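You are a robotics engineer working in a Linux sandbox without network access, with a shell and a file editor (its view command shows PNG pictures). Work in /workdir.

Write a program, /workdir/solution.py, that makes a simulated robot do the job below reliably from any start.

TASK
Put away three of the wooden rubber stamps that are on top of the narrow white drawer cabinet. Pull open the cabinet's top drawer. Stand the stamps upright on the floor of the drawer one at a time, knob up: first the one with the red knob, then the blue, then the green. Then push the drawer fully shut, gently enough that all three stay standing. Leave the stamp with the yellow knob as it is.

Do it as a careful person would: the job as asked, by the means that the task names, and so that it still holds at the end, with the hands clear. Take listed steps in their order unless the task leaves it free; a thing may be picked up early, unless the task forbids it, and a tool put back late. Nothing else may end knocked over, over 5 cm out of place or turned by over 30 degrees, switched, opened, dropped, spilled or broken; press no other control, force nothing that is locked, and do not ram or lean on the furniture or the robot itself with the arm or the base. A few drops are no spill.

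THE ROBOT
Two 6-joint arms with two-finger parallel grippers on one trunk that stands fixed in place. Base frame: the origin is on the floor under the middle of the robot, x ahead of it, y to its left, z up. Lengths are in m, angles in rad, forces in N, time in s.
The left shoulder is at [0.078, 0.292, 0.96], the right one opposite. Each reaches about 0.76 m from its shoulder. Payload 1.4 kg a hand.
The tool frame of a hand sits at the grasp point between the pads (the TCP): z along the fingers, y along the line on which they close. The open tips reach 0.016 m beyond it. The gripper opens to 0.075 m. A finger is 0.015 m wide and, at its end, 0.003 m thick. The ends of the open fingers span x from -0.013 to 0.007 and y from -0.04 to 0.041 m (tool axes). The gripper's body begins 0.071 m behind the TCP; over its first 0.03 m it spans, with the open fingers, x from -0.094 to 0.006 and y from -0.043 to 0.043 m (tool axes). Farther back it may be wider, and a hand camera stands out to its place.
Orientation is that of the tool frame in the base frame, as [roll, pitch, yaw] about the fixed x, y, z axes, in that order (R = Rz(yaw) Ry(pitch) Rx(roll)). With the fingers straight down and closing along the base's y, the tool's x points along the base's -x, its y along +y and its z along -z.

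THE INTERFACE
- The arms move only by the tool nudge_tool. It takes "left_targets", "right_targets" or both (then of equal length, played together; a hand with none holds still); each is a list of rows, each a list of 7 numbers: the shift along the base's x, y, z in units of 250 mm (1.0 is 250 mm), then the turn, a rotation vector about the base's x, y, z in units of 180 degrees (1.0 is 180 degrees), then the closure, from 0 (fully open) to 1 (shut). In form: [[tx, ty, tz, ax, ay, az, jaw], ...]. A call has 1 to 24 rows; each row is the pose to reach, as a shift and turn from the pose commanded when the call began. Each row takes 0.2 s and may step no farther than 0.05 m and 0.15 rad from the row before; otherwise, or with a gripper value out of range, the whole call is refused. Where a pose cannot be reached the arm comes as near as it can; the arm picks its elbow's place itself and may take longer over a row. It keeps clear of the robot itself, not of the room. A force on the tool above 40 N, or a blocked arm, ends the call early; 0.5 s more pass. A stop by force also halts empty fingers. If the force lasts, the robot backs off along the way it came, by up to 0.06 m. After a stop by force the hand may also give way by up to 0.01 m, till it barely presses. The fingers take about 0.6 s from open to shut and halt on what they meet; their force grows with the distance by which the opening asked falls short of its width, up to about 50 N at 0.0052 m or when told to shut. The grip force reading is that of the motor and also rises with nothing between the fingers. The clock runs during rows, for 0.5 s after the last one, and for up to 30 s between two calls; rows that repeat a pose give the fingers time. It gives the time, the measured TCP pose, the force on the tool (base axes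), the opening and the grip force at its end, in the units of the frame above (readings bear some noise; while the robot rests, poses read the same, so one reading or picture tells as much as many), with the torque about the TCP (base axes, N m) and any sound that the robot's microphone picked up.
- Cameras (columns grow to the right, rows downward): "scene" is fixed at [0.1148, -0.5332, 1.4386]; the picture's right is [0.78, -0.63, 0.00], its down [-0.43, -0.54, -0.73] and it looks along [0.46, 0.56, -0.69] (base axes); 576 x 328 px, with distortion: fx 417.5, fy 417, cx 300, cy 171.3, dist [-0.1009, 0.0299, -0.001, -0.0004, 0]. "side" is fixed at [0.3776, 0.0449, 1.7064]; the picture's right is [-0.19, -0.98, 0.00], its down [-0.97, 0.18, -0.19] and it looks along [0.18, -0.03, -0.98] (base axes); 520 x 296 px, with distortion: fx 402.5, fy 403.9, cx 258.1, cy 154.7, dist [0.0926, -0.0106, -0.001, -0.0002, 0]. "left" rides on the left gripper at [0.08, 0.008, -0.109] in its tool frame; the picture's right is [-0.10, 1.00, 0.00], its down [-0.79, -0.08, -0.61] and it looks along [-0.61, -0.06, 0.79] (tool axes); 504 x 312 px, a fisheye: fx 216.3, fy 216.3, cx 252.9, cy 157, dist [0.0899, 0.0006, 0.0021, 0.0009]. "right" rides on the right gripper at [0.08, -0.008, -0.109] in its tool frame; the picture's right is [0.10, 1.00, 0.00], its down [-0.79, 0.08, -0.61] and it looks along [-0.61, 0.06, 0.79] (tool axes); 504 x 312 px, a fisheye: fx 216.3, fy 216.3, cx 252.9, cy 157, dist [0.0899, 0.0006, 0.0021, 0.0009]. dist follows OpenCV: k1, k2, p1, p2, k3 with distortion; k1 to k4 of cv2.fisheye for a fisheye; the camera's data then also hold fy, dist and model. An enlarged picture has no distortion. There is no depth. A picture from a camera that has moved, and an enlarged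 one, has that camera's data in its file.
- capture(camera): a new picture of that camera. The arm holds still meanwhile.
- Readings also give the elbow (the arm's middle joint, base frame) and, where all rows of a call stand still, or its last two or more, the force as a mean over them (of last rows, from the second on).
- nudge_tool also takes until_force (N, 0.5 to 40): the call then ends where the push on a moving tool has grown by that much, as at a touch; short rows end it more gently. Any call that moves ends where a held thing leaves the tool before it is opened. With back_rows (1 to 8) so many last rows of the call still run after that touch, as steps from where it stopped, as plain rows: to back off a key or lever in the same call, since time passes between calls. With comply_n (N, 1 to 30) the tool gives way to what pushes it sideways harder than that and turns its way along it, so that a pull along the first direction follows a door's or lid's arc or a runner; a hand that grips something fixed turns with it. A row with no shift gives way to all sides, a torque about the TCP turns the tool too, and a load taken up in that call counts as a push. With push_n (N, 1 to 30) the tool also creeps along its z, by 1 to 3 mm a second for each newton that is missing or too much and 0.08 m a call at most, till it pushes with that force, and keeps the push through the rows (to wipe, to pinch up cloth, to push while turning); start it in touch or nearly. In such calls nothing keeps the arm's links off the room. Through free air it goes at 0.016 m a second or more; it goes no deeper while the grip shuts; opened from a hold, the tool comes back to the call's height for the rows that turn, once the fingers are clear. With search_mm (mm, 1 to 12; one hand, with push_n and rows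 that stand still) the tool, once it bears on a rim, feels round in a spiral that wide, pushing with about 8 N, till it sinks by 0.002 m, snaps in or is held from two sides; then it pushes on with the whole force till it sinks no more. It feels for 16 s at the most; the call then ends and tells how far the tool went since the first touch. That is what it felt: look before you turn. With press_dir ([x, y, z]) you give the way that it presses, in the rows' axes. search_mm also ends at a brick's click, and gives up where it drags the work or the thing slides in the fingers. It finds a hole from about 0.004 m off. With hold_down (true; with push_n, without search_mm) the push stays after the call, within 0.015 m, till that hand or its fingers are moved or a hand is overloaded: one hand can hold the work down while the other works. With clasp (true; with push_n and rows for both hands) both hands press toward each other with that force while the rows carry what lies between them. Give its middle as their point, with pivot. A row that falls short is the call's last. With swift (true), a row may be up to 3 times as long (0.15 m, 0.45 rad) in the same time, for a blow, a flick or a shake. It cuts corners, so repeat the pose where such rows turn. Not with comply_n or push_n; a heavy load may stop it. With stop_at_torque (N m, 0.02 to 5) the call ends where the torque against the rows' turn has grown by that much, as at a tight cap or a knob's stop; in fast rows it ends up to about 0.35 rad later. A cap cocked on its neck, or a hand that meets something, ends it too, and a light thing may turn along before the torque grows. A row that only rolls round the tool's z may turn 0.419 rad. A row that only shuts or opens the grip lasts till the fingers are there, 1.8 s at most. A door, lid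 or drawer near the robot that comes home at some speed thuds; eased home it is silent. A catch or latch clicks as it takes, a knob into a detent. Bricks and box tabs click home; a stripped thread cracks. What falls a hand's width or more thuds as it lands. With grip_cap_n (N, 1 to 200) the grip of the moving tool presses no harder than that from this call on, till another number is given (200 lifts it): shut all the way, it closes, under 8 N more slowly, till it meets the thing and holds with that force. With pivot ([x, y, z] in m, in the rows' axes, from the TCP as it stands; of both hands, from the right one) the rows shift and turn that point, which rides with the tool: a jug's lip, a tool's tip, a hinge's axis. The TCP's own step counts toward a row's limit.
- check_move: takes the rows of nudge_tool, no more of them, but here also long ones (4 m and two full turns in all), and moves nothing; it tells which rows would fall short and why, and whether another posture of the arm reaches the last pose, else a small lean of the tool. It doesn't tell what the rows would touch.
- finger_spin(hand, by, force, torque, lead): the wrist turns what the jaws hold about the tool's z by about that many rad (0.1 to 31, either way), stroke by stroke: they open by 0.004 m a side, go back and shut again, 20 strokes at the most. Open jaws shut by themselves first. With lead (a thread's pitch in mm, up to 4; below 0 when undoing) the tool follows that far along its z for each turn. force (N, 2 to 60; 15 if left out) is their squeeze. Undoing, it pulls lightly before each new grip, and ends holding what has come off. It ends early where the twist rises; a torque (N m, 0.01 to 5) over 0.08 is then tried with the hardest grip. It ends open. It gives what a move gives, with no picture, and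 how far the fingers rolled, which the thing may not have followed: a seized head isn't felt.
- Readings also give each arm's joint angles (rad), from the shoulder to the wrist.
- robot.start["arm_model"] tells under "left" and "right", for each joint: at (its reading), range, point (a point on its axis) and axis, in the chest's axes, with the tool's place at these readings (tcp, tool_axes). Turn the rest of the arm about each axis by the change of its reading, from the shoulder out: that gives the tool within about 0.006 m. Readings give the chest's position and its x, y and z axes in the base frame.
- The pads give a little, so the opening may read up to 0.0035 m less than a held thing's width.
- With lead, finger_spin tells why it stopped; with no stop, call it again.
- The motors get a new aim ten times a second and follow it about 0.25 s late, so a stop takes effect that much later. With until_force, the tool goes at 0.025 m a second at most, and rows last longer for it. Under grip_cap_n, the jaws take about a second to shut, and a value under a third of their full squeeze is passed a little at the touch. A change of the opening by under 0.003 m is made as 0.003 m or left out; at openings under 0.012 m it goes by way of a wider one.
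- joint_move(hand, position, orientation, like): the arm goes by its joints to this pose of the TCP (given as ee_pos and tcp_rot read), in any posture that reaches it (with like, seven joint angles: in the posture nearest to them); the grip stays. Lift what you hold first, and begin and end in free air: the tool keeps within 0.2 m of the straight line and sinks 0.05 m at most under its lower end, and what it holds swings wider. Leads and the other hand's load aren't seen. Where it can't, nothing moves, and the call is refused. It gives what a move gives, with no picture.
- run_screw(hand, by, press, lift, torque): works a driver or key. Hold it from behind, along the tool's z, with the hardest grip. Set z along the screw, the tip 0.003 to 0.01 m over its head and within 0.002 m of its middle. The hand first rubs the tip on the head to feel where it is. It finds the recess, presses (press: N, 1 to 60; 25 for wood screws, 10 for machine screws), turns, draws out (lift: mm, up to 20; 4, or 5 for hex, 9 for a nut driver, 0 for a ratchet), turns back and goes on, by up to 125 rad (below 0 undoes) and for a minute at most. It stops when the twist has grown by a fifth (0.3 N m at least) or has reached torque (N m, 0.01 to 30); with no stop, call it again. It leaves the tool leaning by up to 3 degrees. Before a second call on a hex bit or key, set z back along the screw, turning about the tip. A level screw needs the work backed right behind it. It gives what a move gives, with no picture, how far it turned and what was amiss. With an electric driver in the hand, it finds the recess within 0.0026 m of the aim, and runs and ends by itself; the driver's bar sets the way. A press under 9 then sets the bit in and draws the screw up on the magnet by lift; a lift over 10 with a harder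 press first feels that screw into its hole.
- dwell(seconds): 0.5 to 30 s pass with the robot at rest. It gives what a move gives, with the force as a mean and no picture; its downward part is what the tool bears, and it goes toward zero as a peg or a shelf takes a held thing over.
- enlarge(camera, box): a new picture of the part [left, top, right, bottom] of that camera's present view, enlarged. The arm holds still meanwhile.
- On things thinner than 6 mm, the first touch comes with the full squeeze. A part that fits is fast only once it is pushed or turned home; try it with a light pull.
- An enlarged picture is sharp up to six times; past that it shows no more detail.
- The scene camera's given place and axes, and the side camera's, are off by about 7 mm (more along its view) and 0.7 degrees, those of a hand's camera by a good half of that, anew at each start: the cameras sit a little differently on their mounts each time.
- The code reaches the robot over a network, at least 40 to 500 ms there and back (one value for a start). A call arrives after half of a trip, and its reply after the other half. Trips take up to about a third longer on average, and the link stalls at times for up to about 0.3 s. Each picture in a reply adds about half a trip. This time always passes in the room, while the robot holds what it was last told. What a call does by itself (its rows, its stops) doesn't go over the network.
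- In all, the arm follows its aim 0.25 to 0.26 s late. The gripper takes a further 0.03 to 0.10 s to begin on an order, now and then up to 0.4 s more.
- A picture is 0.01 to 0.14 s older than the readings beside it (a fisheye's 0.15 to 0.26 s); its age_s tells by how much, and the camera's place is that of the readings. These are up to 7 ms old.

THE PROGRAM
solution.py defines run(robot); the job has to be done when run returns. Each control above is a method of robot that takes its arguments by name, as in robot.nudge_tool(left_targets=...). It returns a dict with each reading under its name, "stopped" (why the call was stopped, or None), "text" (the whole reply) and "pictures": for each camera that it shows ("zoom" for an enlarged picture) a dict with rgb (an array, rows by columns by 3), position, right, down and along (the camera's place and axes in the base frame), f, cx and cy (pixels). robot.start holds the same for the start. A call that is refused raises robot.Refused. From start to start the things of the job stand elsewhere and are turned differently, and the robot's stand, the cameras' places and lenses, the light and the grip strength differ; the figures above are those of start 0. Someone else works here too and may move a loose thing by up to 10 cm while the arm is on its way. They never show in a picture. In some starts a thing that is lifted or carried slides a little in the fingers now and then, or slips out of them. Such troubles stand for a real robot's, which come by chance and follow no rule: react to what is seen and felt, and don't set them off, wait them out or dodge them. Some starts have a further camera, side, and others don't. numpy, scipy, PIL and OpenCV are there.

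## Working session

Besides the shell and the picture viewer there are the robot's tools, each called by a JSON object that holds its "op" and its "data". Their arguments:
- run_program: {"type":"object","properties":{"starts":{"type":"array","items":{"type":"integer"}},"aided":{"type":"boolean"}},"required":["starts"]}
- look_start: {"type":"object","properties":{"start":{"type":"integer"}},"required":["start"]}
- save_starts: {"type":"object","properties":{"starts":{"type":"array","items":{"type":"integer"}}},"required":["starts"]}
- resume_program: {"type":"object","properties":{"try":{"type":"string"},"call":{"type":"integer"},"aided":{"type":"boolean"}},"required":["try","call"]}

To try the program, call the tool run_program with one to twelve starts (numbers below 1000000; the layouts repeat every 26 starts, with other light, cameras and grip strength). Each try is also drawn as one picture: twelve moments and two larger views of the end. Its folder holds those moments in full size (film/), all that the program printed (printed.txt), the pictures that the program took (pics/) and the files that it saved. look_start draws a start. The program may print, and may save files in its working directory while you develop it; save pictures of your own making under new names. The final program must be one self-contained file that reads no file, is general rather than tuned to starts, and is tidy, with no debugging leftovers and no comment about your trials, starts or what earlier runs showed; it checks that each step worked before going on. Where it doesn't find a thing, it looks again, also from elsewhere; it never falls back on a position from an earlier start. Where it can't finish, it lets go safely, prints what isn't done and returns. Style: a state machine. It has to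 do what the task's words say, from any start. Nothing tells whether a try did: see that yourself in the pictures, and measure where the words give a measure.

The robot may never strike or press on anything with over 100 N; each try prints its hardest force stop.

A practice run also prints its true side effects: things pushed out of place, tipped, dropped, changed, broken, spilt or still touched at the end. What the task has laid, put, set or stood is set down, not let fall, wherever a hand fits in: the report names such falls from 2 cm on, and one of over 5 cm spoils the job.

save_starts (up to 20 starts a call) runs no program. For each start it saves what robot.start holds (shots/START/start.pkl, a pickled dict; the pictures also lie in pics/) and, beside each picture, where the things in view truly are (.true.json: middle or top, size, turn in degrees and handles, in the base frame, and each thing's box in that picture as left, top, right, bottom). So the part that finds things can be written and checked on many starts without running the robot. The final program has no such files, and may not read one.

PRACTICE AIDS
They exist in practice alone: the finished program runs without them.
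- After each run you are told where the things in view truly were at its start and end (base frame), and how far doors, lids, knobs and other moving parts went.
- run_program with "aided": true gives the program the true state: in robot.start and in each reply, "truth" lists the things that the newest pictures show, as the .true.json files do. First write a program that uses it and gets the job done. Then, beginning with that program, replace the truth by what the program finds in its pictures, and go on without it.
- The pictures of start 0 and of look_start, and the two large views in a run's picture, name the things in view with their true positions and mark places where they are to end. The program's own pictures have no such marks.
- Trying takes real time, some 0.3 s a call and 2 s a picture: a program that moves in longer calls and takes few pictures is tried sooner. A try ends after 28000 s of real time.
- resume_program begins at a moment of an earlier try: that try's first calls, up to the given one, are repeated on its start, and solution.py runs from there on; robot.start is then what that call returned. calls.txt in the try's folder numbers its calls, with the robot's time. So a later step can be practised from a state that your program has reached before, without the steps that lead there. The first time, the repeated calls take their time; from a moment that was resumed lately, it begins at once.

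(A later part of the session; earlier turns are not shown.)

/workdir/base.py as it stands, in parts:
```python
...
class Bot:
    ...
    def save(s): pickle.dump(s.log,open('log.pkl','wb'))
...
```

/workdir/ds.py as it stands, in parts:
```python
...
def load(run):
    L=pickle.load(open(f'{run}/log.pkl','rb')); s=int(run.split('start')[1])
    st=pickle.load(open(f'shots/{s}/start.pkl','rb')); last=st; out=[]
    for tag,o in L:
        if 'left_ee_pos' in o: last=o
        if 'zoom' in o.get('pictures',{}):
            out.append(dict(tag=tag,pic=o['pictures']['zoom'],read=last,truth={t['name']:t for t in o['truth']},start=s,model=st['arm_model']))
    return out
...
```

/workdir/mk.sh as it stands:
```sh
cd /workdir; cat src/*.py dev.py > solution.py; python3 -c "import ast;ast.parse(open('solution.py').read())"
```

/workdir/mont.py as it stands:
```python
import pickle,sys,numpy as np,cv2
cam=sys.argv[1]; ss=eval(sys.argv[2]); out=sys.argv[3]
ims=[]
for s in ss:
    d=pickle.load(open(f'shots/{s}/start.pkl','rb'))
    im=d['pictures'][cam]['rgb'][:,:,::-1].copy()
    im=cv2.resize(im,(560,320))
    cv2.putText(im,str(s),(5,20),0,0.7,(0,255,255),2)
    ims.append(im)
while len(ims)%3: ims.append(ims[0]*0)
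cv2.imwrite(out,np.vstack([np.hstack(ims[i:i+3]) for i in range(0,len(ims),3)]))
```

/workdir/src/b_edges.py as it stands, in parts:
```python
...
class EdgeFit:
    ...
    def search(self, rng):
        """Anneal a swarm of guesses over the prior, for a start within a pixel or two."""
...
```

View /workdir/v/s.png

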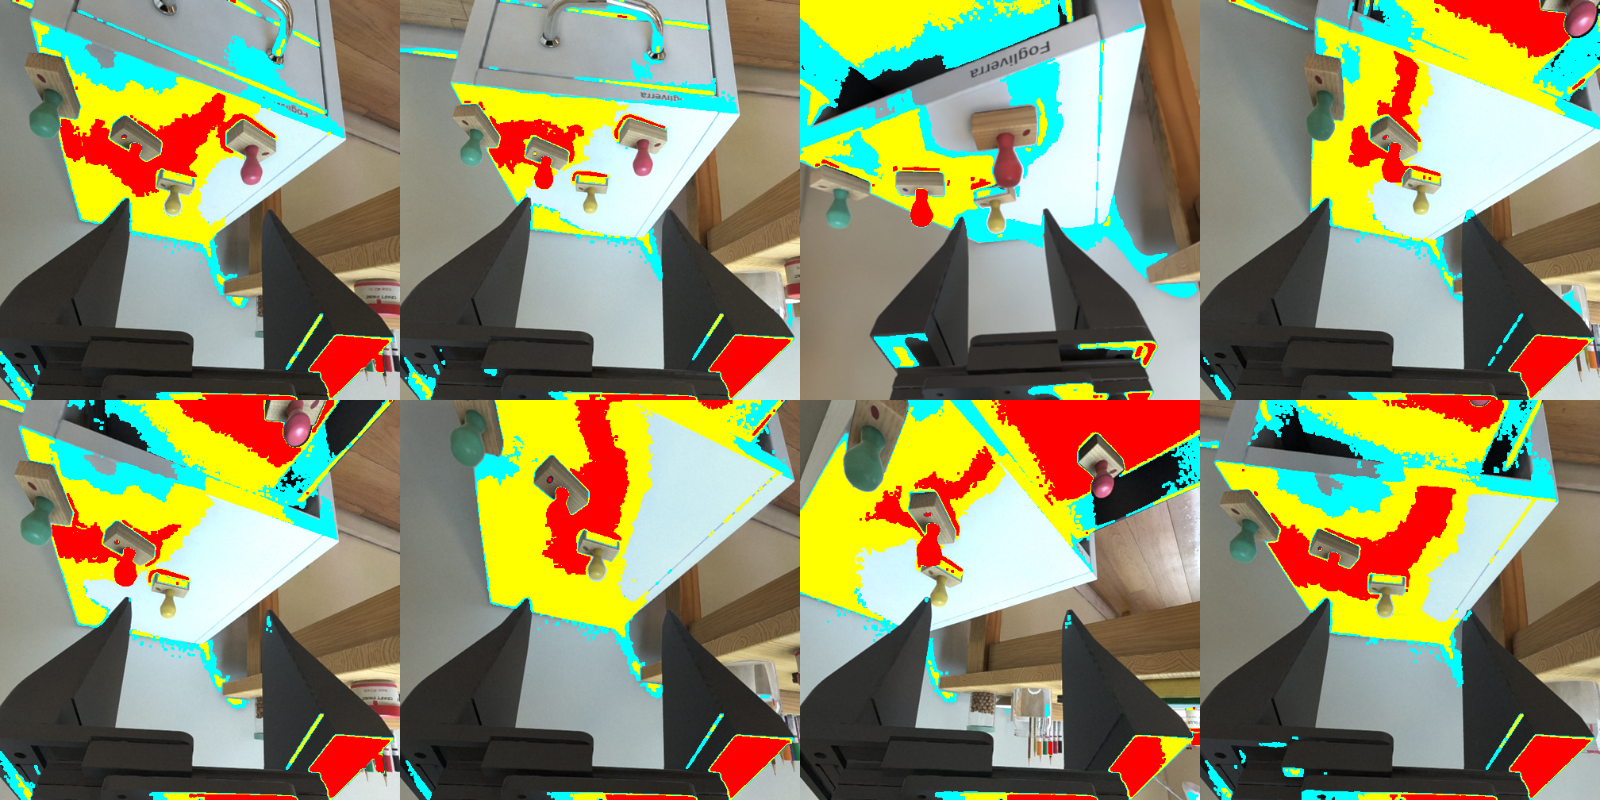

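```bash
cd /workdir; sh mk.sh; cat sm.py
```

```text
import sys,glob,re,collections
import numpy as np
for r in sorted(glob.glob('runs/'+sys.argv[1]+'*')):
    L=open(r+'/log.txt').read().split('\n'); st=None; cnt=collections.Counter(); F={}; C={}; notes=[]; first={}; ws=[]
    for l in L:
        if l.startswith('=='): st=l.split()[1]; col=l.split()[2]; cnt[st]+=1
        m=re.search(r'F\[([^\]]*)\]',l)
        if m: F[st]=max(F.get(st,0),np.linalg.norm([float(x) for x in m[1].split()]))
        m=re.search(r' c(-?\d+) ',l)
        if m and st not in('push_drawer','pull_drawer','release_handle'): C[st]=min(C.get(st,99),int(m[1]))
        if 'STOP' in l or 'out of reach' in l or 'thud' in l or 'Trace' in l or 'ok=False' in l or 'near None' in l: notes.append(st+':'+re.sub(r'd\[.*?\] ','',l.strip())[:170])
        for c,p in re.findall(r'(\w):\[([^\]]*)\] ax',l):
            p=np.array([float(x) for x in p.split()])
            if c in first and (p[2]>0)==(first[c][2]>0) and np.linalg.norm(p-first[c])>12: notes.append(f'{st}: moved {c} {first[c]} -> {p}')
            first[c]=p
    base=dict(find_cabinet=1,find_stamps=1,take_handle=2,pull_drawer=1,release_handle=2,gauge_drawer=2,locate=6,plan_pick=3,approach=3,grasp=3,carry=3,set_down=3,back_off=3,check_stamps=1,push_drawer=1,finish=1)
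    print(r[5:],{k:v for k,v in cnt.items() if base.get(k)!=v},'F',{k:round(v) for k,v in F.items() if v>20},'C',{k:v for k,v in C.items() if v<8})
    for n in notes[:8]: print('     ',n)
```

{"op": "run_program", "data": {"starts": [47,555]}}

```text
start 47: the program ran to its end; ended at 227 s after 145 calls; force stops 1, the hardest at 40 N; side effects: none; picture: runs/024_start47/film.png
truly, at the start (base frame, m): top drawer middle [0.765, 0.03, 0.537], slid to 0.0 (shut 0.0, open 0.315); thanks stamp middle [0.684, 0.102, 0.648], turned -144.0 degrees; for you stamp middle [0.706, 0.043, 0.648], turned -146.0 degrees; hello stamp middle [0.67, -0.05, 0.648], turned -112.0 degrees; green-backed scouring sponge middle [0.58, 0.275, 0.756]; wooden gift tag middle [0.46, 0.405, 0.741], turned -85.0 degrees; wooden gift tag middle [0.465, 0.5, 0.741], turned -96.0 degrees; paint brush middle [0.63, 0.346, 0.745], turned 3.0 degrees; wooden plaque middle [0.59, 0.435, 0.743], turned -86.0 degrees; paint pot lid middle [0.72, 0.285, 0.776], turned -90.0 degrees; paint pot middle [0.72, 0.285, 0.76], turned -90.0 degrees
truly, at the end (base frame, m): top drawer middle [0.765, 0.03, 0.537], slid to 0.0 (shut 0.0, open 0.315); thanks stamp middle [0.851, 0.086, 0.543], turned -107.0 degrees; for you stamp middle [0.833, 0.027, 0.543], turned -137.0 degrees; hello stamp middle [0.867, -0.029, 0.543], turned -142.0 degrees; wooden gift tag middle [0.46, 0.405, 0.741], turned -85.0 degrees; wooden gift tag middle [0.465, 0.5, 0.741], turned -96.0 degrees; green-backed scouring sponge middle [0.58, 0.275, 0.756]; wooden plaque middle [0.59, 0.435, 0.743], turned -86.0 degrees; paint brush middle [0.63, 0.346, 0.745], turned 3.0 degrees; paper folding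 stick middle [0.485, 0.625, 0.743], turned -4.0 degrees; eraser middle [0.6, 0.56, 0.745], turned -22.0 degrees; glue stick cap middle [0.605, 0.635, 0.816], turned -90.0 degrees; paint pot lid middle [0.72, 0.285, 0.776], turned -90.0 degrees; paint pot middle [0.72, 0.285, 0.76], turned -90.0 degrees; glue stick middle [0.605, 0.635, 0.778], turned -90.0 degrees
truly, parts that move: top drawer slides from 0 (shut) to 315 (open) mm: 0 at the start, 0 to 261.4 on the way, 0 at the end; second drawer slides from 0 (shut) to 315 (open) mm: 0 at the start, 0 to 0 on the way, 0 at the end; third drawer slides from 0 (shut) to 315 (open) mm: 0 at the start, 0 to 0 on the way, 0 at the end; fourth drawer slides from 0 (shut) to 315 (open) mm: 0 at the start, 0 to 0 on the way, 0 at the end; gold ink pad lid turns from 0 (shut) to 120 (open) degrees: -0 at the start, -0 to -0 on the way, -0 at the end; fifth drawer slides from 0 (shut) to 315 (open) mm: 0 at the start, 0 to 0 on the way, 0 at the end
The red, blue and green stamps stand in the top drawer, and it is shut.

start 555: the program ran to its end; ended at 189 s after 119 calls; force stops 0; side effects: none; picture: runs/024_start555/film.png
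truly, at the start (base frame, m): top drawer middle [0.715, 0.03, 0.537], slid to 0.0 (shut 0.0, open 0.315); thanks stamp middle [0.63, 0.08, 0.648], turned 76.0 degrees; for you stamp middle [0.676, -0.028, 0.648], turned 61.0 degrees; hello stamp middle [0.641, -0.098, 0.648], turned 12.0 degrees; green-backed scouring sponge middle [0.53, 0.275, 0.756]; wooden gift tag middle [0.41, 0.405, 0.741], turned -85.0 degrees; paint brush middle [0.58, 0.346, 0.745], turned 3.0 degrees; wooden plaque middle [0.54, 0.435, 0.743], turned -86.0 degrees; paint pot lid middle [0.67, 0.285, 0.776], turned -90.0 degrees; wooden gift tag middle [0.415, 0.5, 0.741], turned -96.0 degrees; paint pot middle [0.67, 0.285, 0.76], turned -90.0 degrees; rinsing jar middle [0.77, 0.285, 0.782], turned -90.0 degrees; eraser middle [0.55, 0.56, 0.745], turned -22.0 degrees
truly, at the end (base frame, m): top drawer middle [0.458, 0.03, 0.537], slid to 0.2564 (shut 0.0, open 0.315); thanks stamp middle [0.556, 0.088, 0.543], turned 113.0 degrees; top drawer inside top [0.532, 0.03, 0.516], turned -90.0 degrees; for you stamp middle [0.676, -0.028, 0.648], turned 61.0 degrees; hello stamp middle [0.641, -0.098, 0.648], turned 12.0 degrees; wooden gift tag middle [0.41, 0.405, 0.741], turned -85.0 degrees; wooden gift tag middle [0.415, 0.5, 0.741], turned -96.0 degrees; green-backed scouring sponge middle [0.53, 0.275, 0.756]; wooden plaque middle [0.54, 0.435, 0.743], turned -86.0 degrees; paint brush middle [0.58, 0.346, 0.745], turned 3.0 degrees; paper folding stick middle [0.435, 0.625, 0.743], turned -4.0 degrees; eraser middle [0.55, 0.56, 0.745], turned -22.0 degrees; paint pot lid middle [0.67, 0.285, 0.776], turned -90.0 degrees; paint pot middle [0.67, 0.285, 0.76], turned -90.0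 degrees; glue stick cap middle [0.555, 0.635, 0.816], turned -90.0 degrees; glue stick middle [0.555, 0.635, 0.778], turned -90.0 degrees
truly, parts that move: top drawer slides from 0 (shut) to 315 (open) mm: 0 at the start, 0 to 256.5 on the way, 256.4 at the end; second drawer slides from 0 (shut) to 315 (open) mm: 0 at the start, 0 to 0 on the way, 0 at the end; third drawer slides from 0 (shut) to 315 (open) mm: 0 at the start, 0 to 0 on the way, 0 at the end; fourth drawer slides from 0 (shut) to 315 (open) mm: 0 at the start, 0 to 0 on the way, 0 at the end; gold ink pad lid turns from 0 (shut) to 120 (open) degrees: -0 at the start, -0 to -0 on the way, -0 at the end
Stopped, as the blue stamp was not found. Not done: putting the blue stamp away, putting the green stamp away, shutting the drawer on all three.
```

{"op": "save_starts", "data": {"starts": [555,600,601,602,603,604,605,606,607,608,609,610,611,612,613,614,615,616,617,618]}}

```text
shots/555: start.pkl, pics/000_scene.true.json, pics/000_right.true.json, pics/000_left.true.json, pics/000_side.true.json
shots/600: start.pkl, pics/000_scene.true.json, pics/000_right.true.json, pics/000_left.true.json, pics/000_side.true.json
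shots/601: start.pkl, pics/000_scene.true.json, pics/000_right.true.json, pics/000_left.true.json, pics/000_side.true.json
shots/602: start.pkl, pics/000_scene.true.json, pics/000_right.true.json, pics/000_left.true.json, pics/000_side.true.json
shots/603: start.pkl, pics/000_scene.true.json, pics/000_right.true.json, pics/000_left.true.json, pics/000_side.true.json
shots/604: start.pkl, pics/000_scene.true.json, pics/000_right.true.json, pics/000_left.true.json, pics/000_side.true.json
shots/605: start.pkl, pics/000_scene.true.json, pics/000_right.true.json, pics/000_left.true.json, pics/000_side.true.json
shots/606: start.pkl, pics/000_scene.true.json, pics/000_right.true.json, pics/000_left.true.json, pics/000_side.true.json
shots/607: start.pkl, pics/000_scene.true.json, pics/000_right.true.json, pics/000_left.true.json, pics/000_side.true.json
shots/608: start.pkl, pics/000_scene.true.json, pics/000_right.true.json, pics/000_left.true.json, pics/000_side.true.json
shots/609: start.pkl, pics/000_scene.true.json, pics/000_right.true.json, pics/000_left.true.json, pics/000_side.true.json
shots/610: start.pkl, pics/000_scene.true.json, pics/000_right.true.json, pics/000_left.true.json, pics/000_side.true.json
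shots/611: start.pkl, pics/000_scene.true.json, pics/000_right.true.json, pics/000_left.true.json, pics/000_side.true.json
shots/612: start.pkl, pics/000_scene.true.json, pics/000_right.true.json, pics/000_left.true.json, pics/000_side.true.json
shots/613: start.pkl, pics/000_scene.true.json, pics/000_right.true.json, pics/000_left.true.json, pics/000_side.true.json
shots/614: start.pkl, pics/000_scene.true.json, pics/000_right.true.json, pics/000_left.true.json, pics/000_side.true.json
shots/615: start.pkl, pics/000_scene.true.json, pics/000_right.true.json, pics/000_left.true.json, pics/000_side.true.json
shots/616: start.pkl, pics/000_scene.true.json, pics/000_right.true.json, pics/000_left.true.json, pics/000_side.true.json
shots/617: start.pkl, pics/000_scene.true.json, pics/000_right.true.json, pics/000_left.true.json, pics/000_side.true.json
shots/618: start.pkl, pics/000_scene.true.json, pics/000_right.true.json, pics/000_left.true.json, pics/000_side.true.json
```

```bash
cd /workdir; python3 sm.py 024; grep -n -B22 -A14 STOP runs/024_start47/log.txt | cut -c1-210
```

```text
024_start47 {} F {'pull_drawer': 25} C {}
      push_drawer:138 t214.1 r n2 at[-39.3 -0.7 -70.5] F[0 0 1] w0.0115 c0 {'grip_cap_n': 50} STOP stopped in row 2 (right hand): the force on the tool passed its limit at 40 N (the readin
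024_start555 {'take_handle': 1, 'release_handle': 1, 'gauge_drawer': 1, 'locate': 3, 'plan_pick': 1, 'approach': 1, 'grasp': 1, 'carry': 1, 'set_down': 1, 'back_off': 1} F {} C {}
188-   120 t185.7 r n2 d[0.0 0.0 0.0] at[-113.5 -67.5 51.1] F[ 2  2 -2] w0.0361 c81  
189-   121 t189.7 r n15 d[-210.9 67.0 3.2] at[-315.1 0.7 55.0] F[ 0  0 -3] w0.0361 c27  
190-      miss [3.1 0.7 3.9] [0.3 0.9 0.4]
191-   122 t190.7 r n2 d[-1.6 1.5 -56.4] at[-319.2 5.7 6.1] F[-1 -2  4] w0.0361 c19  
192-      miss [-1.0 5.7 6.6] [ 0.8 -0.5  0.8]
193-   124 LOOK r ok=True sup0.76 n150 ch[0.0 -0.9 0.5 0.5] [-0.1  0.2  0.2] slide0.266
194-   125 t193.6 r n4 d[1.4 -3.6 -43.8] at[-318.9 1.2 -38.6] F[ 0 -1  4] w0.0361 c18  
195-      miss [-0.2 1.2 -0.1] [ 0.6 -0.4  0.1]
196-   127 LOOK r ok=True sup0.95 n107 ch[-0.7 -0.9 1.9 -1.0] [-0.2  0.1 -0. ] slide0.265
197-   128 t196.1 r n2 d[0.2 -1.2 -10.2] at[-316.9 0.8 -44.8] F[0 0 4] w0.0361 c21  
198-      miss [-0.0 0.8 -0.5] [ 0.3 -0.2  0. ]
199-   129 t197.5 r n4 d[9.7 -2.3 -25.3] at[-305.2 0.3 -68.3] F[-2 -2  5] w0.0361 c14  
200-      miss [1.0 0.3 -0.3] [-0.4 -0.1  0.1]
201-   130 t200.1 r n2 d[0.0 0.0 0.0] at[-304.2 -0.4 -69.6] F[-2 -1  1] w0.0123 c24 {'grip_cap_n': 14} 
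202-== push_drawer None right 
203-   131 t205.5 r n24 d[232.3 -1.3 -1.6] at[-74.1 -1.5 -71.3] F[-10  -5  11] w0.0118 c0  
204-   132 t206.9 r n4 d[8.0 -0.1 0.0] at[-66.8 -1.3 -70.8] F[-7 -4  7] w0.0115 c0 {'grip_cap_n': 50} 
205-   133 t208.4 r n4 d[8.0 -0.1 0.0] at[-59.6 -1.3 -70.6] F[-7 -4  7] w0.0115 c0 {'grip_cap_n': 50} 
206-   134 t209.8 r n4 d[8.0 -0.1 0.0] at[-50.5 -1.5 -70.7] F[ 0 -1  0] w0.0115 c0 {'grip_cap_n': 50} 
207-   135 t210.8 r n2 d[4.0 -0.1 0.0] at[-46.0 -1.1 -70.5] F[3 2 0] w0.0115 c0 {'grip_cap_n': 50} 
208-   136 t211.9 r n2 d[4.0 -0.1 0.0] at[-41.6 -1.5 -70.4] F[-1 -1  2] w0.0115 c0 {'grip_cap_n': 50} 
209-   137 t212.9 r n2 d[4.0 -0.1 0.0] at[-39.3 -1.4 -70.7] F[-14  -8  11] w0.0115 c0 {'grip_cap_n': 50}  heard: click
210:   138 t214.1 r n2 d[4.0 -0.1 0.0] at[-39.3 -0.7 -70.5] F[0 0 1] w0.0115 c0 {'grip_cap_n': 50} STOP stopped in row 2 (right hand): the force on the tool passed its limit at 40 N (the readings are from after
211-== release_handle None right 
212-   139 t214.9 r n1 d[-0.0 -0.0 -0.0] at[-39.4 -0.7 -70.5] F[-1 -1  2] w0.0115 c0  
213-   140 t216.1 r n2 d[0.0 0.0 0.0] at[-39.3 -0.3 -70.2] F[-2 -1  3] w0.0356 c0  
214-   141 t218.1 r n7 d[-19.0 1.6 68.4] at[-59.9 -3.6 -13.1] F[ 5  2 -5] w0.0356 c9  
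215-== gauge_drawer None right 
216-   143 LOOK r ok=True sup0.69 n353 ch[3.2 -1.8 -0.8 -7.1] [-0.   0.  -0.2] slide-0.002
217-== finish None right 
218-   144 t223.7 r n16 d[-83.3 -55.2 264.8] at[-140.1 -56.4 266.9] F[3 3 0] w0.0356 c220  
219-      miss [-0.1 3.6 6.9] [ 0.2 -0.5  0.6]
220-   145 t226.5 r n11 d[-180.7 -307.6 62.3] at[-318.5 -366.1 330.1] F[6 0 2] w0.0356   
```

```bash
cd /workdir; python3 - <<'E'
import glob,re
for r in sorted(glob.glob('runs/01[6-8]*')+glob.glob('runs/02[24]*')):
    L=open(r+'/log.txt').read().split('\n'); st=None; out=[]
    for l in L:
        if l.startswith('=='): st=l.split()[1]
        elif st=='push_drawer':
            m=re.search(r'd\[(\S+) .*at\[(\S+) .*F\[\s*(\S+) ',l)
            if m: out.append(f"{float(m[1]):.0f}:{m[2]}/{m[3]}{'C' if 'click' in l else ''}{'STOP' if 'STOP' in l else ''}")
    print(r[5:].ljust(16),*out[-6:])
E
```

```text
016_start1007    231:-75.1/-5 8:-66.8/-7 8:-58.7/-5 8:-43.6/3C
016_start104    
016_start20019   232:-78.9/-7 8:-69.7/-6 8:-61.6/-7 8:-48.7/2 4:-40.6/-2C
016_start28      211:-82.4/-6 8:-71.9/-6 8:-63.4/-5 8:-48.4/0 4:-43.4/-3C
016_start300121  8:-72.2/-6 8:-63.0/-9 8:-54.9/-8 8:-45.2/-4 4:-41.2/-7 4:-39.5/-10C
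016_start33      8:-70.1/-7 8:-61.8/-7 8:-53.3/-6 8:-41.4/4 4:-37.4/9 4:-35.4/-8C
016_start5013    236:-74.1/-9 8:-67.0/-7 8:-58.4/-4 8:-48.6/3 4:-43.9/-1 4:-41.6/-11C
016_start654321  202:-81.8/-8 8:-72.3/-5 8:-64.1/-9 8:-55.8/-10 8:-35.3/2C
016_start77777   225:-79.8/-8 8:-72.3/-8 8:-63.8/-8 8:-54.4/-3 8:-39.7/4 4:-38.0/-6C
016_start999001  229:-80.1/-8 8:-73.9/-6 8:-64.9/-7 8:-45.2/2C
017_start104     8:-70.8/-8 8:-62.1/-11 8:-51.1/0 4:-45.4/5 4:-40.4/6 4:-37.9/0C
017_start130     8:-69.4/-6 8:-60.6/-11 8:-51.9/-6 8:-41.9/0 4:-37.0/0 4:-35.1/-5C
017_start156     8:-60.5/-7 8:-51.8/-7 8:-42.9/-6 4:-37.9/-2 4:-33.6/3 4:-30.4/-4C
017_start41      8:-73.8/-8 8:-67.0/-6 8:-57.2/-6 8:-46.9/-2 4:-42.3/0 4:-40.4/-7C
018_start130     8:-53.4/-7 8:-44.3/-5 4:-39.1/-2 4:-34.9/3 4:-31.8/-2C 4:-29.3/-11
018_start156     8:-54.4/-7 8:-42.9/1 4:-40.6/5 4:-36.7/-2 4:-33.1/-2C 4:-30.5/-7
018_start182     8:-54.4/-10 8:-43.2/1 4:-39.7/4 4:-36.5/-2 4:-32.9/-11C 4:-31.7/-18
018_start42      228:-78.8/-6 8:-69.7/-6 8:-61.0/-5 8:-51.5/-2 8:-41.7/-5C 4:-38.9/-9
018_start43      191:-82.1/-4 8:-73.2/-5 8:-64.6/-5 8:-56.9/-4 8:-41.8/0C 4:-40.6/-6
022_start13      195:-79.0/-6 8:-69.9/-7 8:-61.8/-6 8:-49.2/-4 4:-43.8/-3C 4:-41.7/-7
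022_start14      8:-61.5/-7 8:-52.8/-6 8:-44.1/-4 4:-39.3/-3 4:-35.7/-3C 4:-35.4/-15
022_start16      8:-68.3/-7 8:-61.5/-6 8:-51.7/-3 8:-43.1/-2 4:-39.7/-6C 4:-38.8/-17
024_start47      8:-59.6/-7 8:-50.5/0 4:-46.0/3 4:-41.6/-1 4:-39.3/-14C 4:-39.3/0STOP
024_start555    
```

```bash
cd /workdir; python3 mont.py right "[555,600,601,602,603,604,605,606,607]" v/s.png; cat lib.py | head -30
```

```text
import glob
exec(''.join(open(f).read() for f in sorted(glob.glob('/workdir/src/*.py'))))
np.set_printoptions(precision=4,suppress=True,linewidth=220)
def read_pose(r,h): return pose(Rotation.from_euler('xyz',r[h+'_tcp_rot']).as_matrix(),r[h+'_ee_pos'])
def nominal(h):
    s=SIDE[h]; rt=np.array([-s*0.0975,0.9952,0]); al=np.array([-0.6093,-s*0.0597,0.7907])
    return pose(Rotation.from_matrix(np.array([rt,np.cross(al,rt),al]).T).as_matrix(),[0.08,s*0.008,-0.109])
def draw(fit,txt=''):
    im=cv2.resize(np.clip(fit.picture.rgb,0,255).astype(np.uint8)[:,:,::-1],None,fx=2,fy=2)
    if hasattr(fit,'trace'):
        for p,t in zip(*fit.trace): cv2.circle(im,tuple(((p+.5)*2-.5).round().astype(int).tolist()),3,(0,255,0) if t>.5 else (0,0,255),-1)
    cv2.putText(im,txt,(5,40),0,1.4,(0,255,255),3)
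    return im
```

View /workdir/v/s.png

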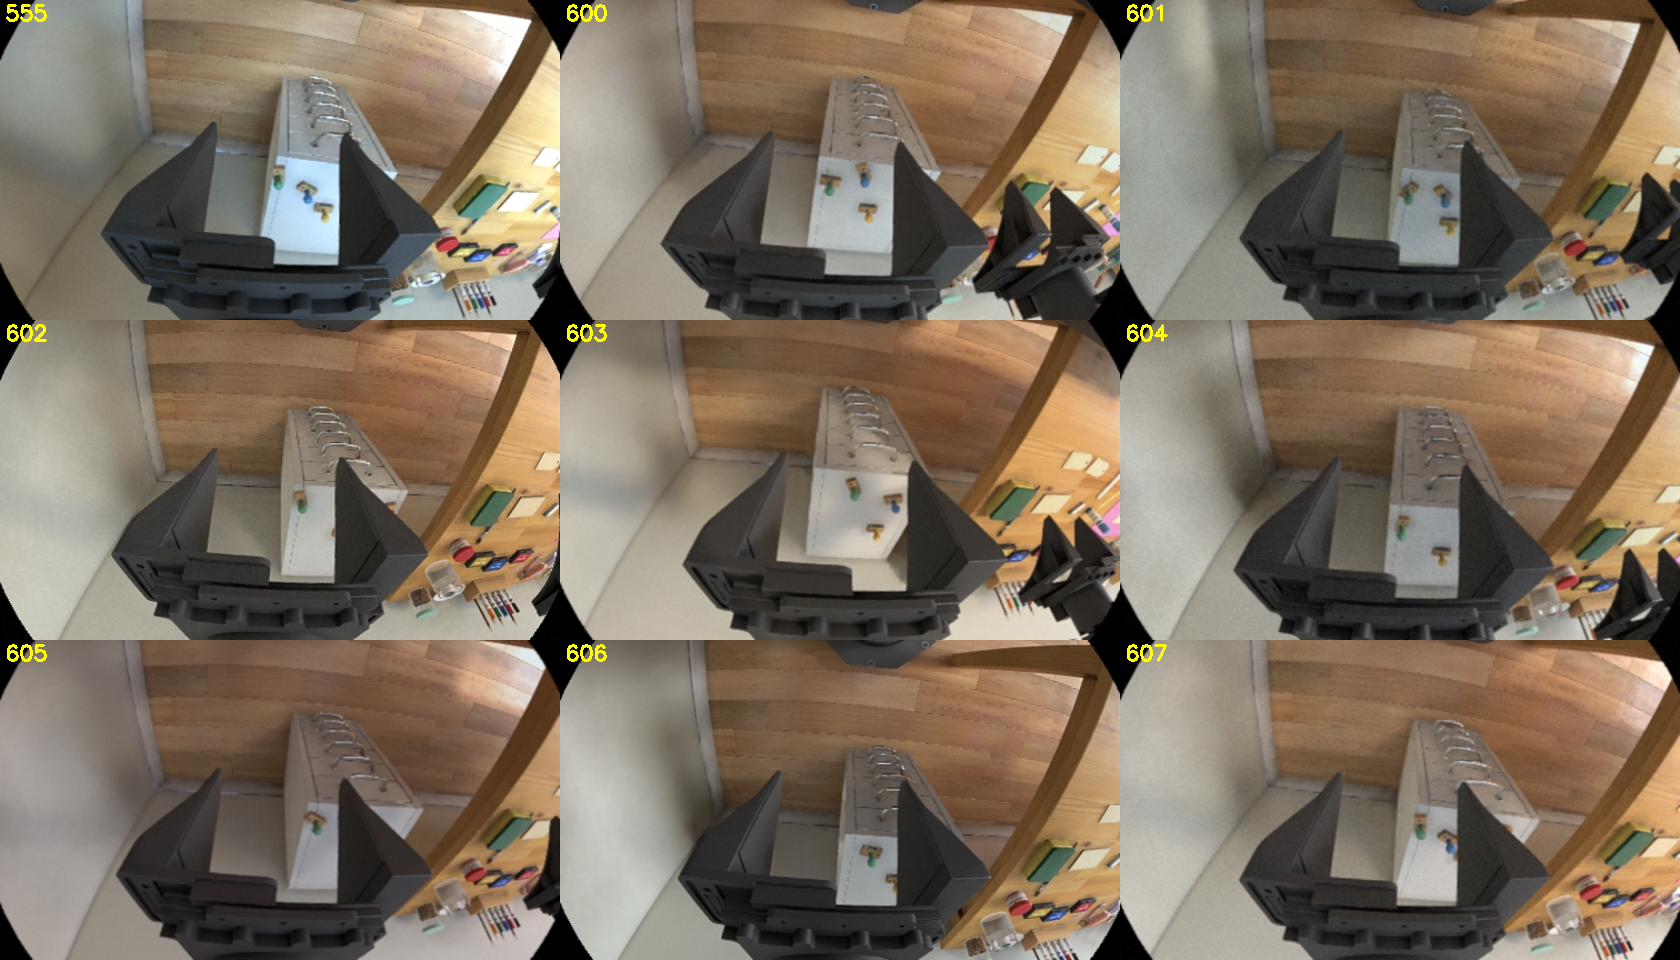

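{"op": "save_starts", "data": {"starts": [619,620,621,622,623,624,625,626,627,628,629,630,631,632,633,634,635,636,637,638]}}

```text
shots/619: start.pkl, pics/000_scene.true.json, pics/000_right.true.json, pics/000_left.true.json, pics/000_side.true.json
shots/620: start.pkl, pics/000_scene.true.json, pics/000_right.true.json, pics/000_left.true.json, pics/000_side.true.json
shots/621: start.pkl, pics/000_scene.true.json, pics/000_right.true.json, pics/000_left.true.json, pics/000_side.true.json
shots/622: start.pkl, pics/000_scene.true.json, pics/000_right.true.json, pics/000_left.true.json, pics/000_side.true.json
shots/623: start.pkl, pics/000_scene.true.json, pics/000_right.true.json, pics/000_left.true.json, pics/000_side.true.json
shots/624: start.pkl, pics/000_scene.true.json, pics/000_right.true.json, pics/000_left.true.json, pics/000_side.true.json
shots/625: start.pkl, pics/000_scene.true.json, pics/000_right.true.json, pics/000_left.true.json, pics/000_side.true.json
shots/626: start.pkl, pics/000_scene.true.json, pics/000_right.true.json, pics/000_left.true.json, pics/000_side.true.json
shots/627: start.pkl, pics/000_scene.true.json, pics/000_right.true.json, pics/000_left.true.json, pics/000_side.true.json
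shots/628: start.pkl, pics/000_scene.true.json, pics/000_right.true.json, pics/000_left.true.json, pics/000_side.true.json
shots/629: start.pkl, pics/000_scene.true.json, pics/000_right.true.json, pics/000_left.true.json, pics/000_side.true.json
shots/630: start.pkl, pics/000_scene.true.json, pics/000_right.true.json, pics/000_left.true.json, pics/000_side.true.json
shots/631: start.pkl, pics/000_scene.true.json, pics/000_right.true.json, pics/000_left.true.json, pics/000_side.true.json
shots/632: start.pkl, pics/000_scene.true.json, pics/000_right.true.json, pics/000_left.true.json, pics/000_side.true.json
shots/633: start.pkl, pics/000_scene.true.json, pics/000_right.true.json, pics/000_left.true.json, pics/000_side.true.json
shots/634: start.pkl, pics/000_scene.true.json, pics/000_right.true.json, pics/000_left.true.json, pics/000_side.true.json
shots/635: start.pkl, pics/000_scene.true.json, pics/000_right.true.json, pics/000_left.true.json, pics/000_side.true.json
shots/636: start.pkl, pics/000_scene.true.json, pics/000_right.true.json, pics/000_left.true.json, pics/000_side.true.json
shots/637: start.pkl, pics/000_scene.true.json, pics/000_right.true.json, pics/000_left.true.json, pics/000_side.true.json
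shots/638: start.pkl, pics/000_scene.true.json, pics/000_right.true.json, pics/000_left.true.json, pics/000_side.true.json
```

{"op": "save_starts", "data": {"starts": [639,640,641,642,643,644,645,646,647,648,649,650,651,652,653,654,655,656,657,658]}}

```text
shots/639: start.pkl, pics/000_scene.true.json, pics/000_right.true.json, pics/000_left.true.json, pics/000_side.true.json
shots/640: start.pkl, pics/000_scene.true.json, pics/000_right.true.json, pics/000_left.true.json, pics/000_side.true.json
shots/641: start.pkl, pics/000_scene.true.json, pics/000_right.true.json, pics/000_left.true.json, pics/000_side.true.json
shots/642: start.pkl, pics/000_scene.true.json, pics/000_right.true.json, pics/000_left.true.json, pics/000_side.true.json
shots/643: start.pkl, pics/000_scene.true.json, pics/000_right.true.json, pics/000_left.true.json, pics/000_side.true.json
shots/644: start.pkl, pics/000_scene.true.json, pics/000_right.true.json, pics/000_left.true.json, pics/000_side.true.json
shots/645: start.pkl, pics/000_scene.true.json, pics/000_right.true.json, pics/000_left.true.json, pics/000_side.true.json
shots/646: start.pkl, pics/000_scene.true.json, pics/000_right.true.json, pics/000_left.true.json, pics/000_side.true.json
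shots/647: start.pkl, pics/000_scene.true.json, pics/000_right.true.json, pics/000_left.true.json, pics/000_side.true.json
shots/648: start.pkl, pics/000_scene.true.json, pics/000_right.true.json, pics/000_left.true.json, pics/000_side.true.json
shots/649: start.pkl, pics/000_scene.true.json, pics/000_right.true.json, pics/000_left.true.json, pics/000_side.true.json
shots/650: start.pkl, pics/000_scene.true.json, pics/000_right.true.json, pics/000_left.true.json, pics/000_side.true.json
shots/651: start.pkl, pics/000_scene.true.json, pics/000_right.true.json, pics/000_left.true.json, pics/000_side.true.json
shots/652: start.pkl, pics/000_scene.true.json, pics/000_right.true.json, pics/000_left.true.json, pics/000_side.true.json
shots/653: start.pkl, pics/000_scene.true.json, pics/000_right.true.json, pics/000_left.true.json, pics/000_side.true.json
shots/654: start.pkl, pics/000_scene.true.json, pics/000_right.true.json, pics/000_left.true.json, pics/000_side.true.json
shots/655: start.pkl, pics/000_scene.true.json, pics/000_right.true.json, pics/000_left.true.json, pics/000_side.true.json
shots/656: start.pkl, pics/000_scene.true.json, pics/000_right.true.json, pics/000_left.true.json, pics/000_side.true.json
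shots/657: start.pkl, pics/000_scene.true.json, pics/000_right.true.json, pics/000_left.true.json, pics/000_side.true.json
shots/658: start.pkl, pics/000_scene.true.json, pics/000_right.true.json, pics/000_left.true.json, pics/000_side.true.json
```

{"op": "save_starts", "data": {"starts": [659,660,661,662,663,664,665,666,667,668,669,670,671,672,673,674,675,676,677,678]}}

```text
shots/659: start.pkl, pics/000_scene.true.json, pics/000_right.true.json, pics/000_left.true.json, pics/000_side.true.json
shots/660: start.pkl, pics/000_scene.true.json, pics/000_right.true.json, pics/000_left.true.json, pics/000_side.true.json
shots/661: start.pkl, pics/000_scene.true.json, pics/000_right.true.json, pics/000_left.true.json, pics/000_side.true.json
shots/662: start.pkl, pics/000_scene.true.json, pics/000_right.true.json, pics/000_left.true.json, pics/000_side.true.json
shots/663: start.pkl, pics/000_scene.true.json, pics/000_right.true.json, pics/000_left.true.json, pics/000_side.true.json
shots/664: start.pkl, pics/000_scene.true.json, pics/000_right.true.json, pics/000_left.true.json, pics/000_side.true.json
shots/665: start.pkl, pics/000_scene.true.json, pics/000_right.true.json, pics/000_left.true.json, pics/000_side.true.json
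shots/666: start.pkl, pics/000_scene.true.json, pics/000_right.true.json, pics/000_left.true.json, pics/000_side.true.json
shots/667: start.pkl, pics/000_scene.true.json, pics/000_right.true.json, pics/000_left.true.json, pics/000_side.true.json
shots/668: start.pkl, pics/000_scene.true.json, pics/000_right.true.json, pics/000_left.true.json, pics/000_side.true.json
shots/669: start.pkl, pics/000_scene.true.json, pics/000_right.true.json, pics/000_left.true.json, pics/000_side.true.json
shots/670: start.pkl, pics/000_scene.true.json, pics/000_right.true.json, pics/000_left.true.json, pics/000_side.true.json
shots/671: start.pkl, pics/000_scene.true.json, pics/000_right.true.json, pics/000_left.true.json, pics/000_side.true.json
shots/672: start.pkl, pics/000_scene.true.json, pics/000_right.true.json, pics/000_left.true.json, pics/000_side.true.json
shots/673: start.pkl, pics/000_scene.true.json, pics/000_right.true.json, pics/000_left.true.json, pics/000_side.true.json
shots/674: start.pkl, pics/000_scene.true.json, pics/000_right.true.json, pics/000_left.true.json, pics/000_side.true.json
shots/675: start.pkl, pics/000_scene.true.json, pics/000_right.true.json, pics/000_left.true.json, pics/000_side.true.json
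shots/676: start.pkl, pics/000_scene.true.json, pics/000_right.true.json, pics/000_left.true.json, pics/000_side.true.json
shots/677: start.pkl, pics/000_scene.true.json, pics/000_right.true.json, pics/000_left.true.json, pics/000_side.true.json
shots/678: start.pkl, pics/000_scene.true.json, pics/000_right.true.json, pics/000_left.true.json, pics/000_side.true.json
```

{"op": "save_starts", "data": {"starts": [679,680,681,682,683,684,685,686,687,688,689,690,691,692,693,694,695,696,697,698]}}

```text
shots/679: start.pkl, pics/000_scene.true.json, pics/000_right.true.json, pics/000_left.true.json, pics/000_side.true.json
shots/680: start.pkl, pics/000_scene.true.json, pics/000_right.true.json, pics/000_left.true.json, pics/000_side.true.json
shots/681: start.pkl, pics/000_scene.true.json, pics/000_right.true.json, pics/000_left.true.json, pics/000_side.true.json
shots/682: start.pkl, pics/000_scene.true.json, pics/000_right.true.json, pics/000_left.true.json, pics/000_side.true.json
shots/683: start.pkl, pics/000_scene.true.json, pics/000_right.true.json, pics/000_left.true.json, pics/000_side.true.json
shots/684: start.pkl, pics/000_scene.true.json, pics/000_right.true.json, pics/000_left.true.json, pics/000_side.true.json
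shots/685: start.pkl, pics/000_scene.true.json, pics/000_right.true.json, pics/000_left.true.json, pics/000_side.true.json
shots/686: start.pkl, pics/000_scene.true.json, pics/000_right.true.json, pics/000_left.true.json, pics/000_side.true.json
shots/687: start.pkl, pics/000_scene.true.json, pics/000_right.true.json, pics/000_left.true.json, pics/000_side.true.json
shots/688: start.pkl, pics/000_scene.true.json, pics/000_right.true.json, pics/000_left.true.json, pics/000_side.true.json
shots/689: start.pkl, pics/000_scene.true.json, pics/000_right.true.json, pics/000_left.true.json, pics/000_side.true.json
shots/690: start.pkl, pics/000_scene.true.json, pics/000_right.true.json, pics/000_left.true.json, pics/000_side.true.json
shots/691: start.pkl, pics/000_scene.true.json, pics/000_right.true.json, pics/000_left.true.json, pics/000_side.true.json
shots/692: start.pkl, pics/000_scene.true.json, pics/000_right.true.json, pics/000_left.true.json, pics/000_side.true.json
shots/693: start.pkl, pics/000_scene.true.json, pics/000_right.true.json, pics/000_left.true.json, pics/000_side.true.json
shots/694: start.pkl, pics/000_scene.true.json, pics/000_right.true.json, pics/000_left.true.json, pics/000_side.true.json
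shots/695: start.pkl, pics/000_scene.true.json, pics/000_right.true.json, pics/000_left.true.json, pics/000_side.true.json
shots/696: start.pkl, pics/000_scene.true.json, pics/000_right.true.json, pics/000_left.true.json, pics/000_side.true.json
shots/697: start.pkl, pics/000_scene.true.json, pics/000_right.true.json, pics/000_left.true.json, pics/000_side.true.json
shots/698: start.pkl, pics/000_scene.true.json, pics/000_right.true.json, pics/000_left.true.json, pics/000_side.true.json
```

{"op": "save_starts", "data": {"starts": [699,700,701,702,703,704,705,706,707,708,709,710,711,712,713,714,715,716,717,718]}}

```text
shots/699: start.pkl, pics/000_scene.true.json, pics/000_right.true.json, pics/000_left.true.json, pics/000_side.true.json
shots/700: start.pkl, pics/000_scene.true.json, pics/000_right.true.json, pics/000_left.true.json, pics/000_side.true.json
shots/701: start.pkl, pics/000_scene.true.json, pics/000_right.true.json, pics/000_left.true.json, pics/000_side.true.json
shots/702: start.pkl, pics/000_scene.true.json, pics/000_right.true.json, pics/000_left.true.json, pics/000_side.true.json
shots/703: start.pkl, pics/000_scene.true.json, pics/000_right.true.json, pics/000_left.true.json, pics/000_side.true.json
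shots/704: start.pkl, pics/000_scene.true.json, pics/000_right.true.json, pics/000_left.true.json, pics/000_side.true.json
shots/705: start.pkl, pics/000_scene.true.json, pics/000_right.true.json, pics/000_left.true.json, pics/000_side.true.json
shots/706: start.pkl, pics/000_scene.true.json, pics/000_right.true.json, pics/000_left.true.json, pics/000_side.true.json
shots/707: start.pkl, pics/000_scene.true.json, pics/000_right.true.json, pics/000_left.true.json, pics/000_side.true.json
shots/708: start.pkl, pics/000_scene.true.json, pics/000_right.true.json, pics/000_left.true.json, pics/000_side.true.json
shots/709: start.pkl, pics/000_scene.true.json, pics/000_right.true.json, pics/000_left.true.json, pics/000_side.true.json
shots/710: start.pkl, pics/000_scene.true.json, pics/000_right.true.json, pics/000_left.true.json, pics/000_side.true.json
shots/711: start.pkl, pics/000_scene.true.json, pics/000_right.true.json, pics/000_left.true.json, pics/000_side.true.json
shots/712: start.pkl, pics/000_scene.true.json, pics/000_right.true.json, pics/000_left.true.json, pics/000_side.true.json
shots/713: start.pkl, pics/000_scene.true.json, pics/000_right.true.json, pics/000_left.true.json, pics/000_side.true.json
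shots/714: start.pkl, pics/000_scene.true.json, pics/000_right.true.json, pics/000_left.true.json, pics/000_side.true.json
shots/715: start.pkl, pics/000_scene.true.json, pics/000_right.true.json, pics/000_left.true.json, pics/000_side.true.json
shots/716: start.pkl, pics/000_scene.true.json, pics/000_right.true.json, pics/000_left.true.json, pics/000_side.true.json
shots/717: start.pkl, pics/000_scene.true.json, pics/000_right.true.json, pics/000_left.true.json, pics/000_side.true.json
shots/718: start.pkl, pics/000_scene.true.json, pics/000_right.true.json, pics/000_left.true.json, pics/000_side.true.json
```

{"op": "save_starts", "data": {"starts": [719,720,721,722,723,724,725,726,727,728,729,730,731,732,733,734,735,736,737,738]}}

```text
shots/719: start.pkl, pics/000_scene.true.json, pics/000_right.true.json, pics/000_left.true.json, pics/000_side.true.json
shots/720: start.pkl, pics/000_scene.true.json, pics/000_right.true.json, pics/000_left.true.json, pics/000_side.true.json
shots/721: start.pkl, pics/000_scene.true.json, pics/000_right.true.json, pics/000_left.true.json, pics/000_side.true.json
shots/722: start.pkl, pics/000_scene.true.json, pics/000_right.true.json, pics/000_left.true.json, pics/000_side.true.json
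shots/723: start.pkl, pics/000_scene.true.json, pics/000_right.true.json, pics/000_left.true.json, pics/000_side.true.json
shots/724: start.pkl, pics/000_scene.true.json, pics/000_right.true.json, pics/000_left.true.json, pics/000_side.true.json
shots/725: start.pkl, pics/000_scene.true.json, pics/000_right.true.json, pics/000_left.true.json, pics/000_side.true.json
shots/726: start.pkl, pics/000_scene.true.json, pics/000_right.true.json, pics/000_left.true.json, pics/000_side.true.json
shots/727: start.pkl, pics/000_scene.true.json, pics/000_right.true.json, pics/000_left.true.json, pics/000_side.true.json
shots/728: start.pkl, pics/000_scene.true.json, pics/000_right.true.json, pics/000_left.true.json, pics/000_side.true.json
shots/729: start.pkl, pics/000_scene.true.json, pics/000_right.true.json, pics/000_left.true.json, pics/000_side.true.json
shots/730: start.pkl, pics/000_scene.true.json, pics/000_right.true.json, pics/000_left.true.json, pics/000_side.true.json
shots/731: start.pkl, pics/000_scene.true.json, pics/000_right.true.json, pics/000_left.true.json, pics/000_side.true.json
shots/732: start.pkl, pics/000_scene.true.json, pics/000_right.true.json, pics/000_left.true.json, pics/000_side.true.json
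shots/733: start.pkl, pics/000_scene.true.json, pics/000_right.true.json, pics/000_left.true.json, pics/000_side.true.json
shots/734: start.pkl, pics/000_scene.true.json, pics/000_right.true.json, pics/000_left.true.json, pics/000_side.true.json
shots/735: start.pkl, pics/000_scene.true.json, pics/000_right.true.json, pics/000_left.true.json, pics/000_side.true.json
shots/736: start.pkl, pics/000_scene.true.json, pics/000_right.true.json, pics/000_left.true.json, pics/000_side.true.json
shots/737: start.pkl, pics/000_scene.true.json, pics/000_right.true.json, pics/000_left.true.json, pics/000_side.true.json
shots/738: start.pkl, pics/000_scene.true.json, pics/000_right.true.json, pics/000_left.true.json, pics/000_side.true.json
```

{"op": "save_starts", "data": {"starts": [739,740,741,742,743,744,745,746,747,748,749,750,751,752,753,754,755,756,757,758]}}

```text
shots/739: start.pkl, pics/000_scene.true.json, pics/000_right.true.json, pics/000_left.true.json, pics/000_side.true.json
shots/740: start.pkl, pics/000_scene.true.json, pics/000_right.true.json, pics/000_left.true.json, pics/000_side.true.json
shots/741: start.pkl, pics/000_scene.true.json, pics/000_right.true.json, pics/000_left.true.json, pics/000_side.true.json
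shots/742: start.pkl, pics/000_scene.true.json, pics/000_right.true.json, pics/000_left.true.json, pics/000_side.true.json
shots/743: start.pkl, pics/000_scene.true.json, pics/000_right.true.json, pics/000_left.true.json, pics/000_side.true.json
shots/744: start.pkl, pics/000_scene.true.json, pics/000_right.true.json, pics/000_left.true.json, pics/000_side.true.json
shots/745: start.pkl, pics/000_scene.true.json, pics/000_right.true.json, pics/000_left.true.json, pics/000_side.true.json
shots/746: start.pkl, pics/000_scene.true.json, pics/000_right.true.json, pics/000_left.true.json, pics/000_side.true.json
shots/747: start.pkl, pics/000_scene.true.json, pics/000_right.true.json, pics/000_left.true.json, pics/000_side.true.json
shots/748: start.pkl, pics/000_scene.true.json, pics/000_right.true.json, pics/000_left.true.json, pics/000_side.true.json
shots/749: start.pkl, pics/000_scene.true.json, pics/000_right.true.json, pics/000_left.true.json, pics/000_side.true.json
shots/750: start.pkl, pics/000_scene.true.json, pics/000_right.true.json, pics/000_left.true.json, pics/000_side.true.json
shots/751: start.pkl, pics/000_scene.true.json, pics/000_right.true.json, pics/000_left.true.json, pics/000_side.true.json
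shots/752: start.pkl, pics/000_scene.true.json, pics/000_right.true.json, pics/000_left.true.json, pics/000_side.true.json
shots/753: start.pkl, pics/000_scene.true.json, pics/000_right.true.json, pics/000_left.true.json, pics/000_side.true.json
shots/754: start.pkl, pics/000_scene.true.json, pics/000_right.true.json, pics/000_left.true.json, pics/000_side.true.json
shots/755: start.pkl, pics/000_scene.true.json, pics/000_right.true.json, pics/000_left.true.json, pics/000_side.true.json
shots/756: start.pkl, pics/000_scene.true.json, pics/000_right.true.json, pics/000_left.true.json, pics/000_side.true.json
shots/757: start.pkl, pics/000_scene.true.json, pics/000_right.true.json, pics/000_left.true.json, pics/000_side.true.json
shots/758: start.pkl, pics/000_scene.true.json, pics/000_right.true.json, pics/000_left.true.json, pics/000_side.true.json
```

```bash
cd /workdir; cat > t24.py <<'E'
import pickle,glob,json,os,numpy as np,cv2
rows=[]
for s in sorted(int(d) for d in os.listdir('shots')):
    d=pickle.load(open(f'shots/{s}/start.pkl','rb'))
    T={}
    for f in glob.glob(f'shots/{s}/pics/*.true.json'):
        for t in json.load(open(f))['things']: T[t['name']]=t
    front=np.array(T['top drawer']['handles'][0])[:2]+[0.038,0]
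    X,Y=np.meshgrid(np.linspace(0.02,0.25,24),np.linspace(-0.11,0.11,23)); P=np.c_[X.ravel()+front[0],Y.ravel()+front[1],np.full(X.size,0.62)]
    for cam in ('left','right'):
        p=d['pictures'][cam]; L=(P-p['position'])@np.array([p['right'],p['down'],p['along']]).T
        r=np.hypot(L[:,0],L[:,1]); th=np.arctan2(r,L[:,2]); td=th*(1+0.09*th**2)
        u=p['cx']+p['f']*td*L[:,0]/r; v=p['cy']+p['f']*td*L[:,1]/r
        im=np.asarray(p['rgb'],np.float32); sm=cv2.GaussianBlur(im,(0,0),1.2)
        c=sm[v.round().astype(int).clip(0,311),u.round().astype(int).clip(0,503)]
        g=c.mean(1); ok=g>0.7*np.percentile(g,95)
        c=c[ok]; m=np.median(c,0)
        grey=im.mean(2); noise=1.48*np.median(np.abs((grey-cv2.medianBlur(grey,5))[5:60,150:400]))
        flat=1.48*np.median(np.abs((grey-cv2.GaussianBlur(grey,(0,0),2))[v.round().astype(int)[ok].clip(0,311),u.round().astype(int)[ok].clip(0,503)]))
        gx=np.abs(cv2.Sobel(cv2.GaussianBlur(grey,(0,0),.6),cv2.CV_32F,1,0)); sharp=np.percentile(gx,99.5)/np.percentile(np.abs(cv2.Sobel(cv2.GaussianBlur(grey,(0,0),2.5),cv2.CV_32F,1,0)),99.5)
        rows.append((s,cam=='right',np.log(m[2]/m[0]),np.log(m[1]**2/m[0]/m[2])/2,m.mean(),flat,sharp,ok.sum()))
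A=np.array(rows,float); np.save('light.npy',A)
for j,n in ((2,'B/R'),(3,'G'),(4,'bright'),(5,'noise'),(6,'sharp')):
    o=np.argsort(A[:,j]); f=lambda i:f"{int(A[i,0])}{'lr'[int(A[i,1])]}:{A[i,j]:.2f}"
    print(n,'pct',np.percentile(A[:,j],[5,50,95]).round(2)); print('  low',*map(f,o[:10])); print('  high',*map(f,o[::-1][:10]))
E
python3 t24.py
```

```text
B/R pct [-0.08  0.01  0.13]
  low 716r:-0.17 603l:-0.13 721l:-0.13 721r:-0.13 616l:-0.13 744r:-0.13 37l:-0.12 645r:-0.12 684r:-0.11 739l:-0.11
  high 555r:0.27 555l:0.23 669l:0.19 697r:0.19 715l:0.18 697l:0.17 669r:0.17 702l:0.17 660l:0.17 18r:0.16
G pct [-0.02  0.    0.02]
  low 30l:-0.05 647r:-0.04 737r:-0.04 17r:-0.03 17l:-0.03 688r:-0.03 20l:-0.03 643r:-0.02 33r:-0.02 724l:-0.02
  high 613r:0.04 728r:0.03 623l:0.03 2r:0.03 19r:0.03 709r:0.03 4r:0.03 694l:0.03 709l:0.03 555r:0.03
bright pct [141.11 170.83 206.98]
  low 631r:129.20 709l:129.68 714r:130.71 670r:132.07 619r:132.44 626r:132.70 640r:135.76 757r:136.19 698l:136.60 670l:136.65
  high 736l:248.05 742r:226.57 29l:223.66 669r:220.79 555r:220.31 36r:220.23 4r:217.74 697r:216.58 33r:215.38 723r:214.27
noise pct [1.24 2.19 3.97]
  low 752l:0.99 555l:1.00 692r:1.05 709l:1.05 608r:1.06 600l:1.08 674l:1.09 744r:1.09 658l:1.10 650l:1.13
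  high 13r:6.18 727l:5.48 627r:4.87 34r:4.83 613r:4.58 701l:4.52 746r:4.48 641r:4.40 687r:4.39 758r:4.35
sharp pct [1.8  2.15 2.5 ]
  low 18r:1.66 626r:1.69 722r:1.70 704r:1.71 721l:1.72 701r:1.72 720r:1.73 675r:1.73 741r:1.74 648r:1.74
  high 622l:2.67 715l:2.65 755l:2.62 10l:2.60 30l:2.59 693l:2.59 681l:2.58 691l:2.58 6l:2.57 628l:2.57
```

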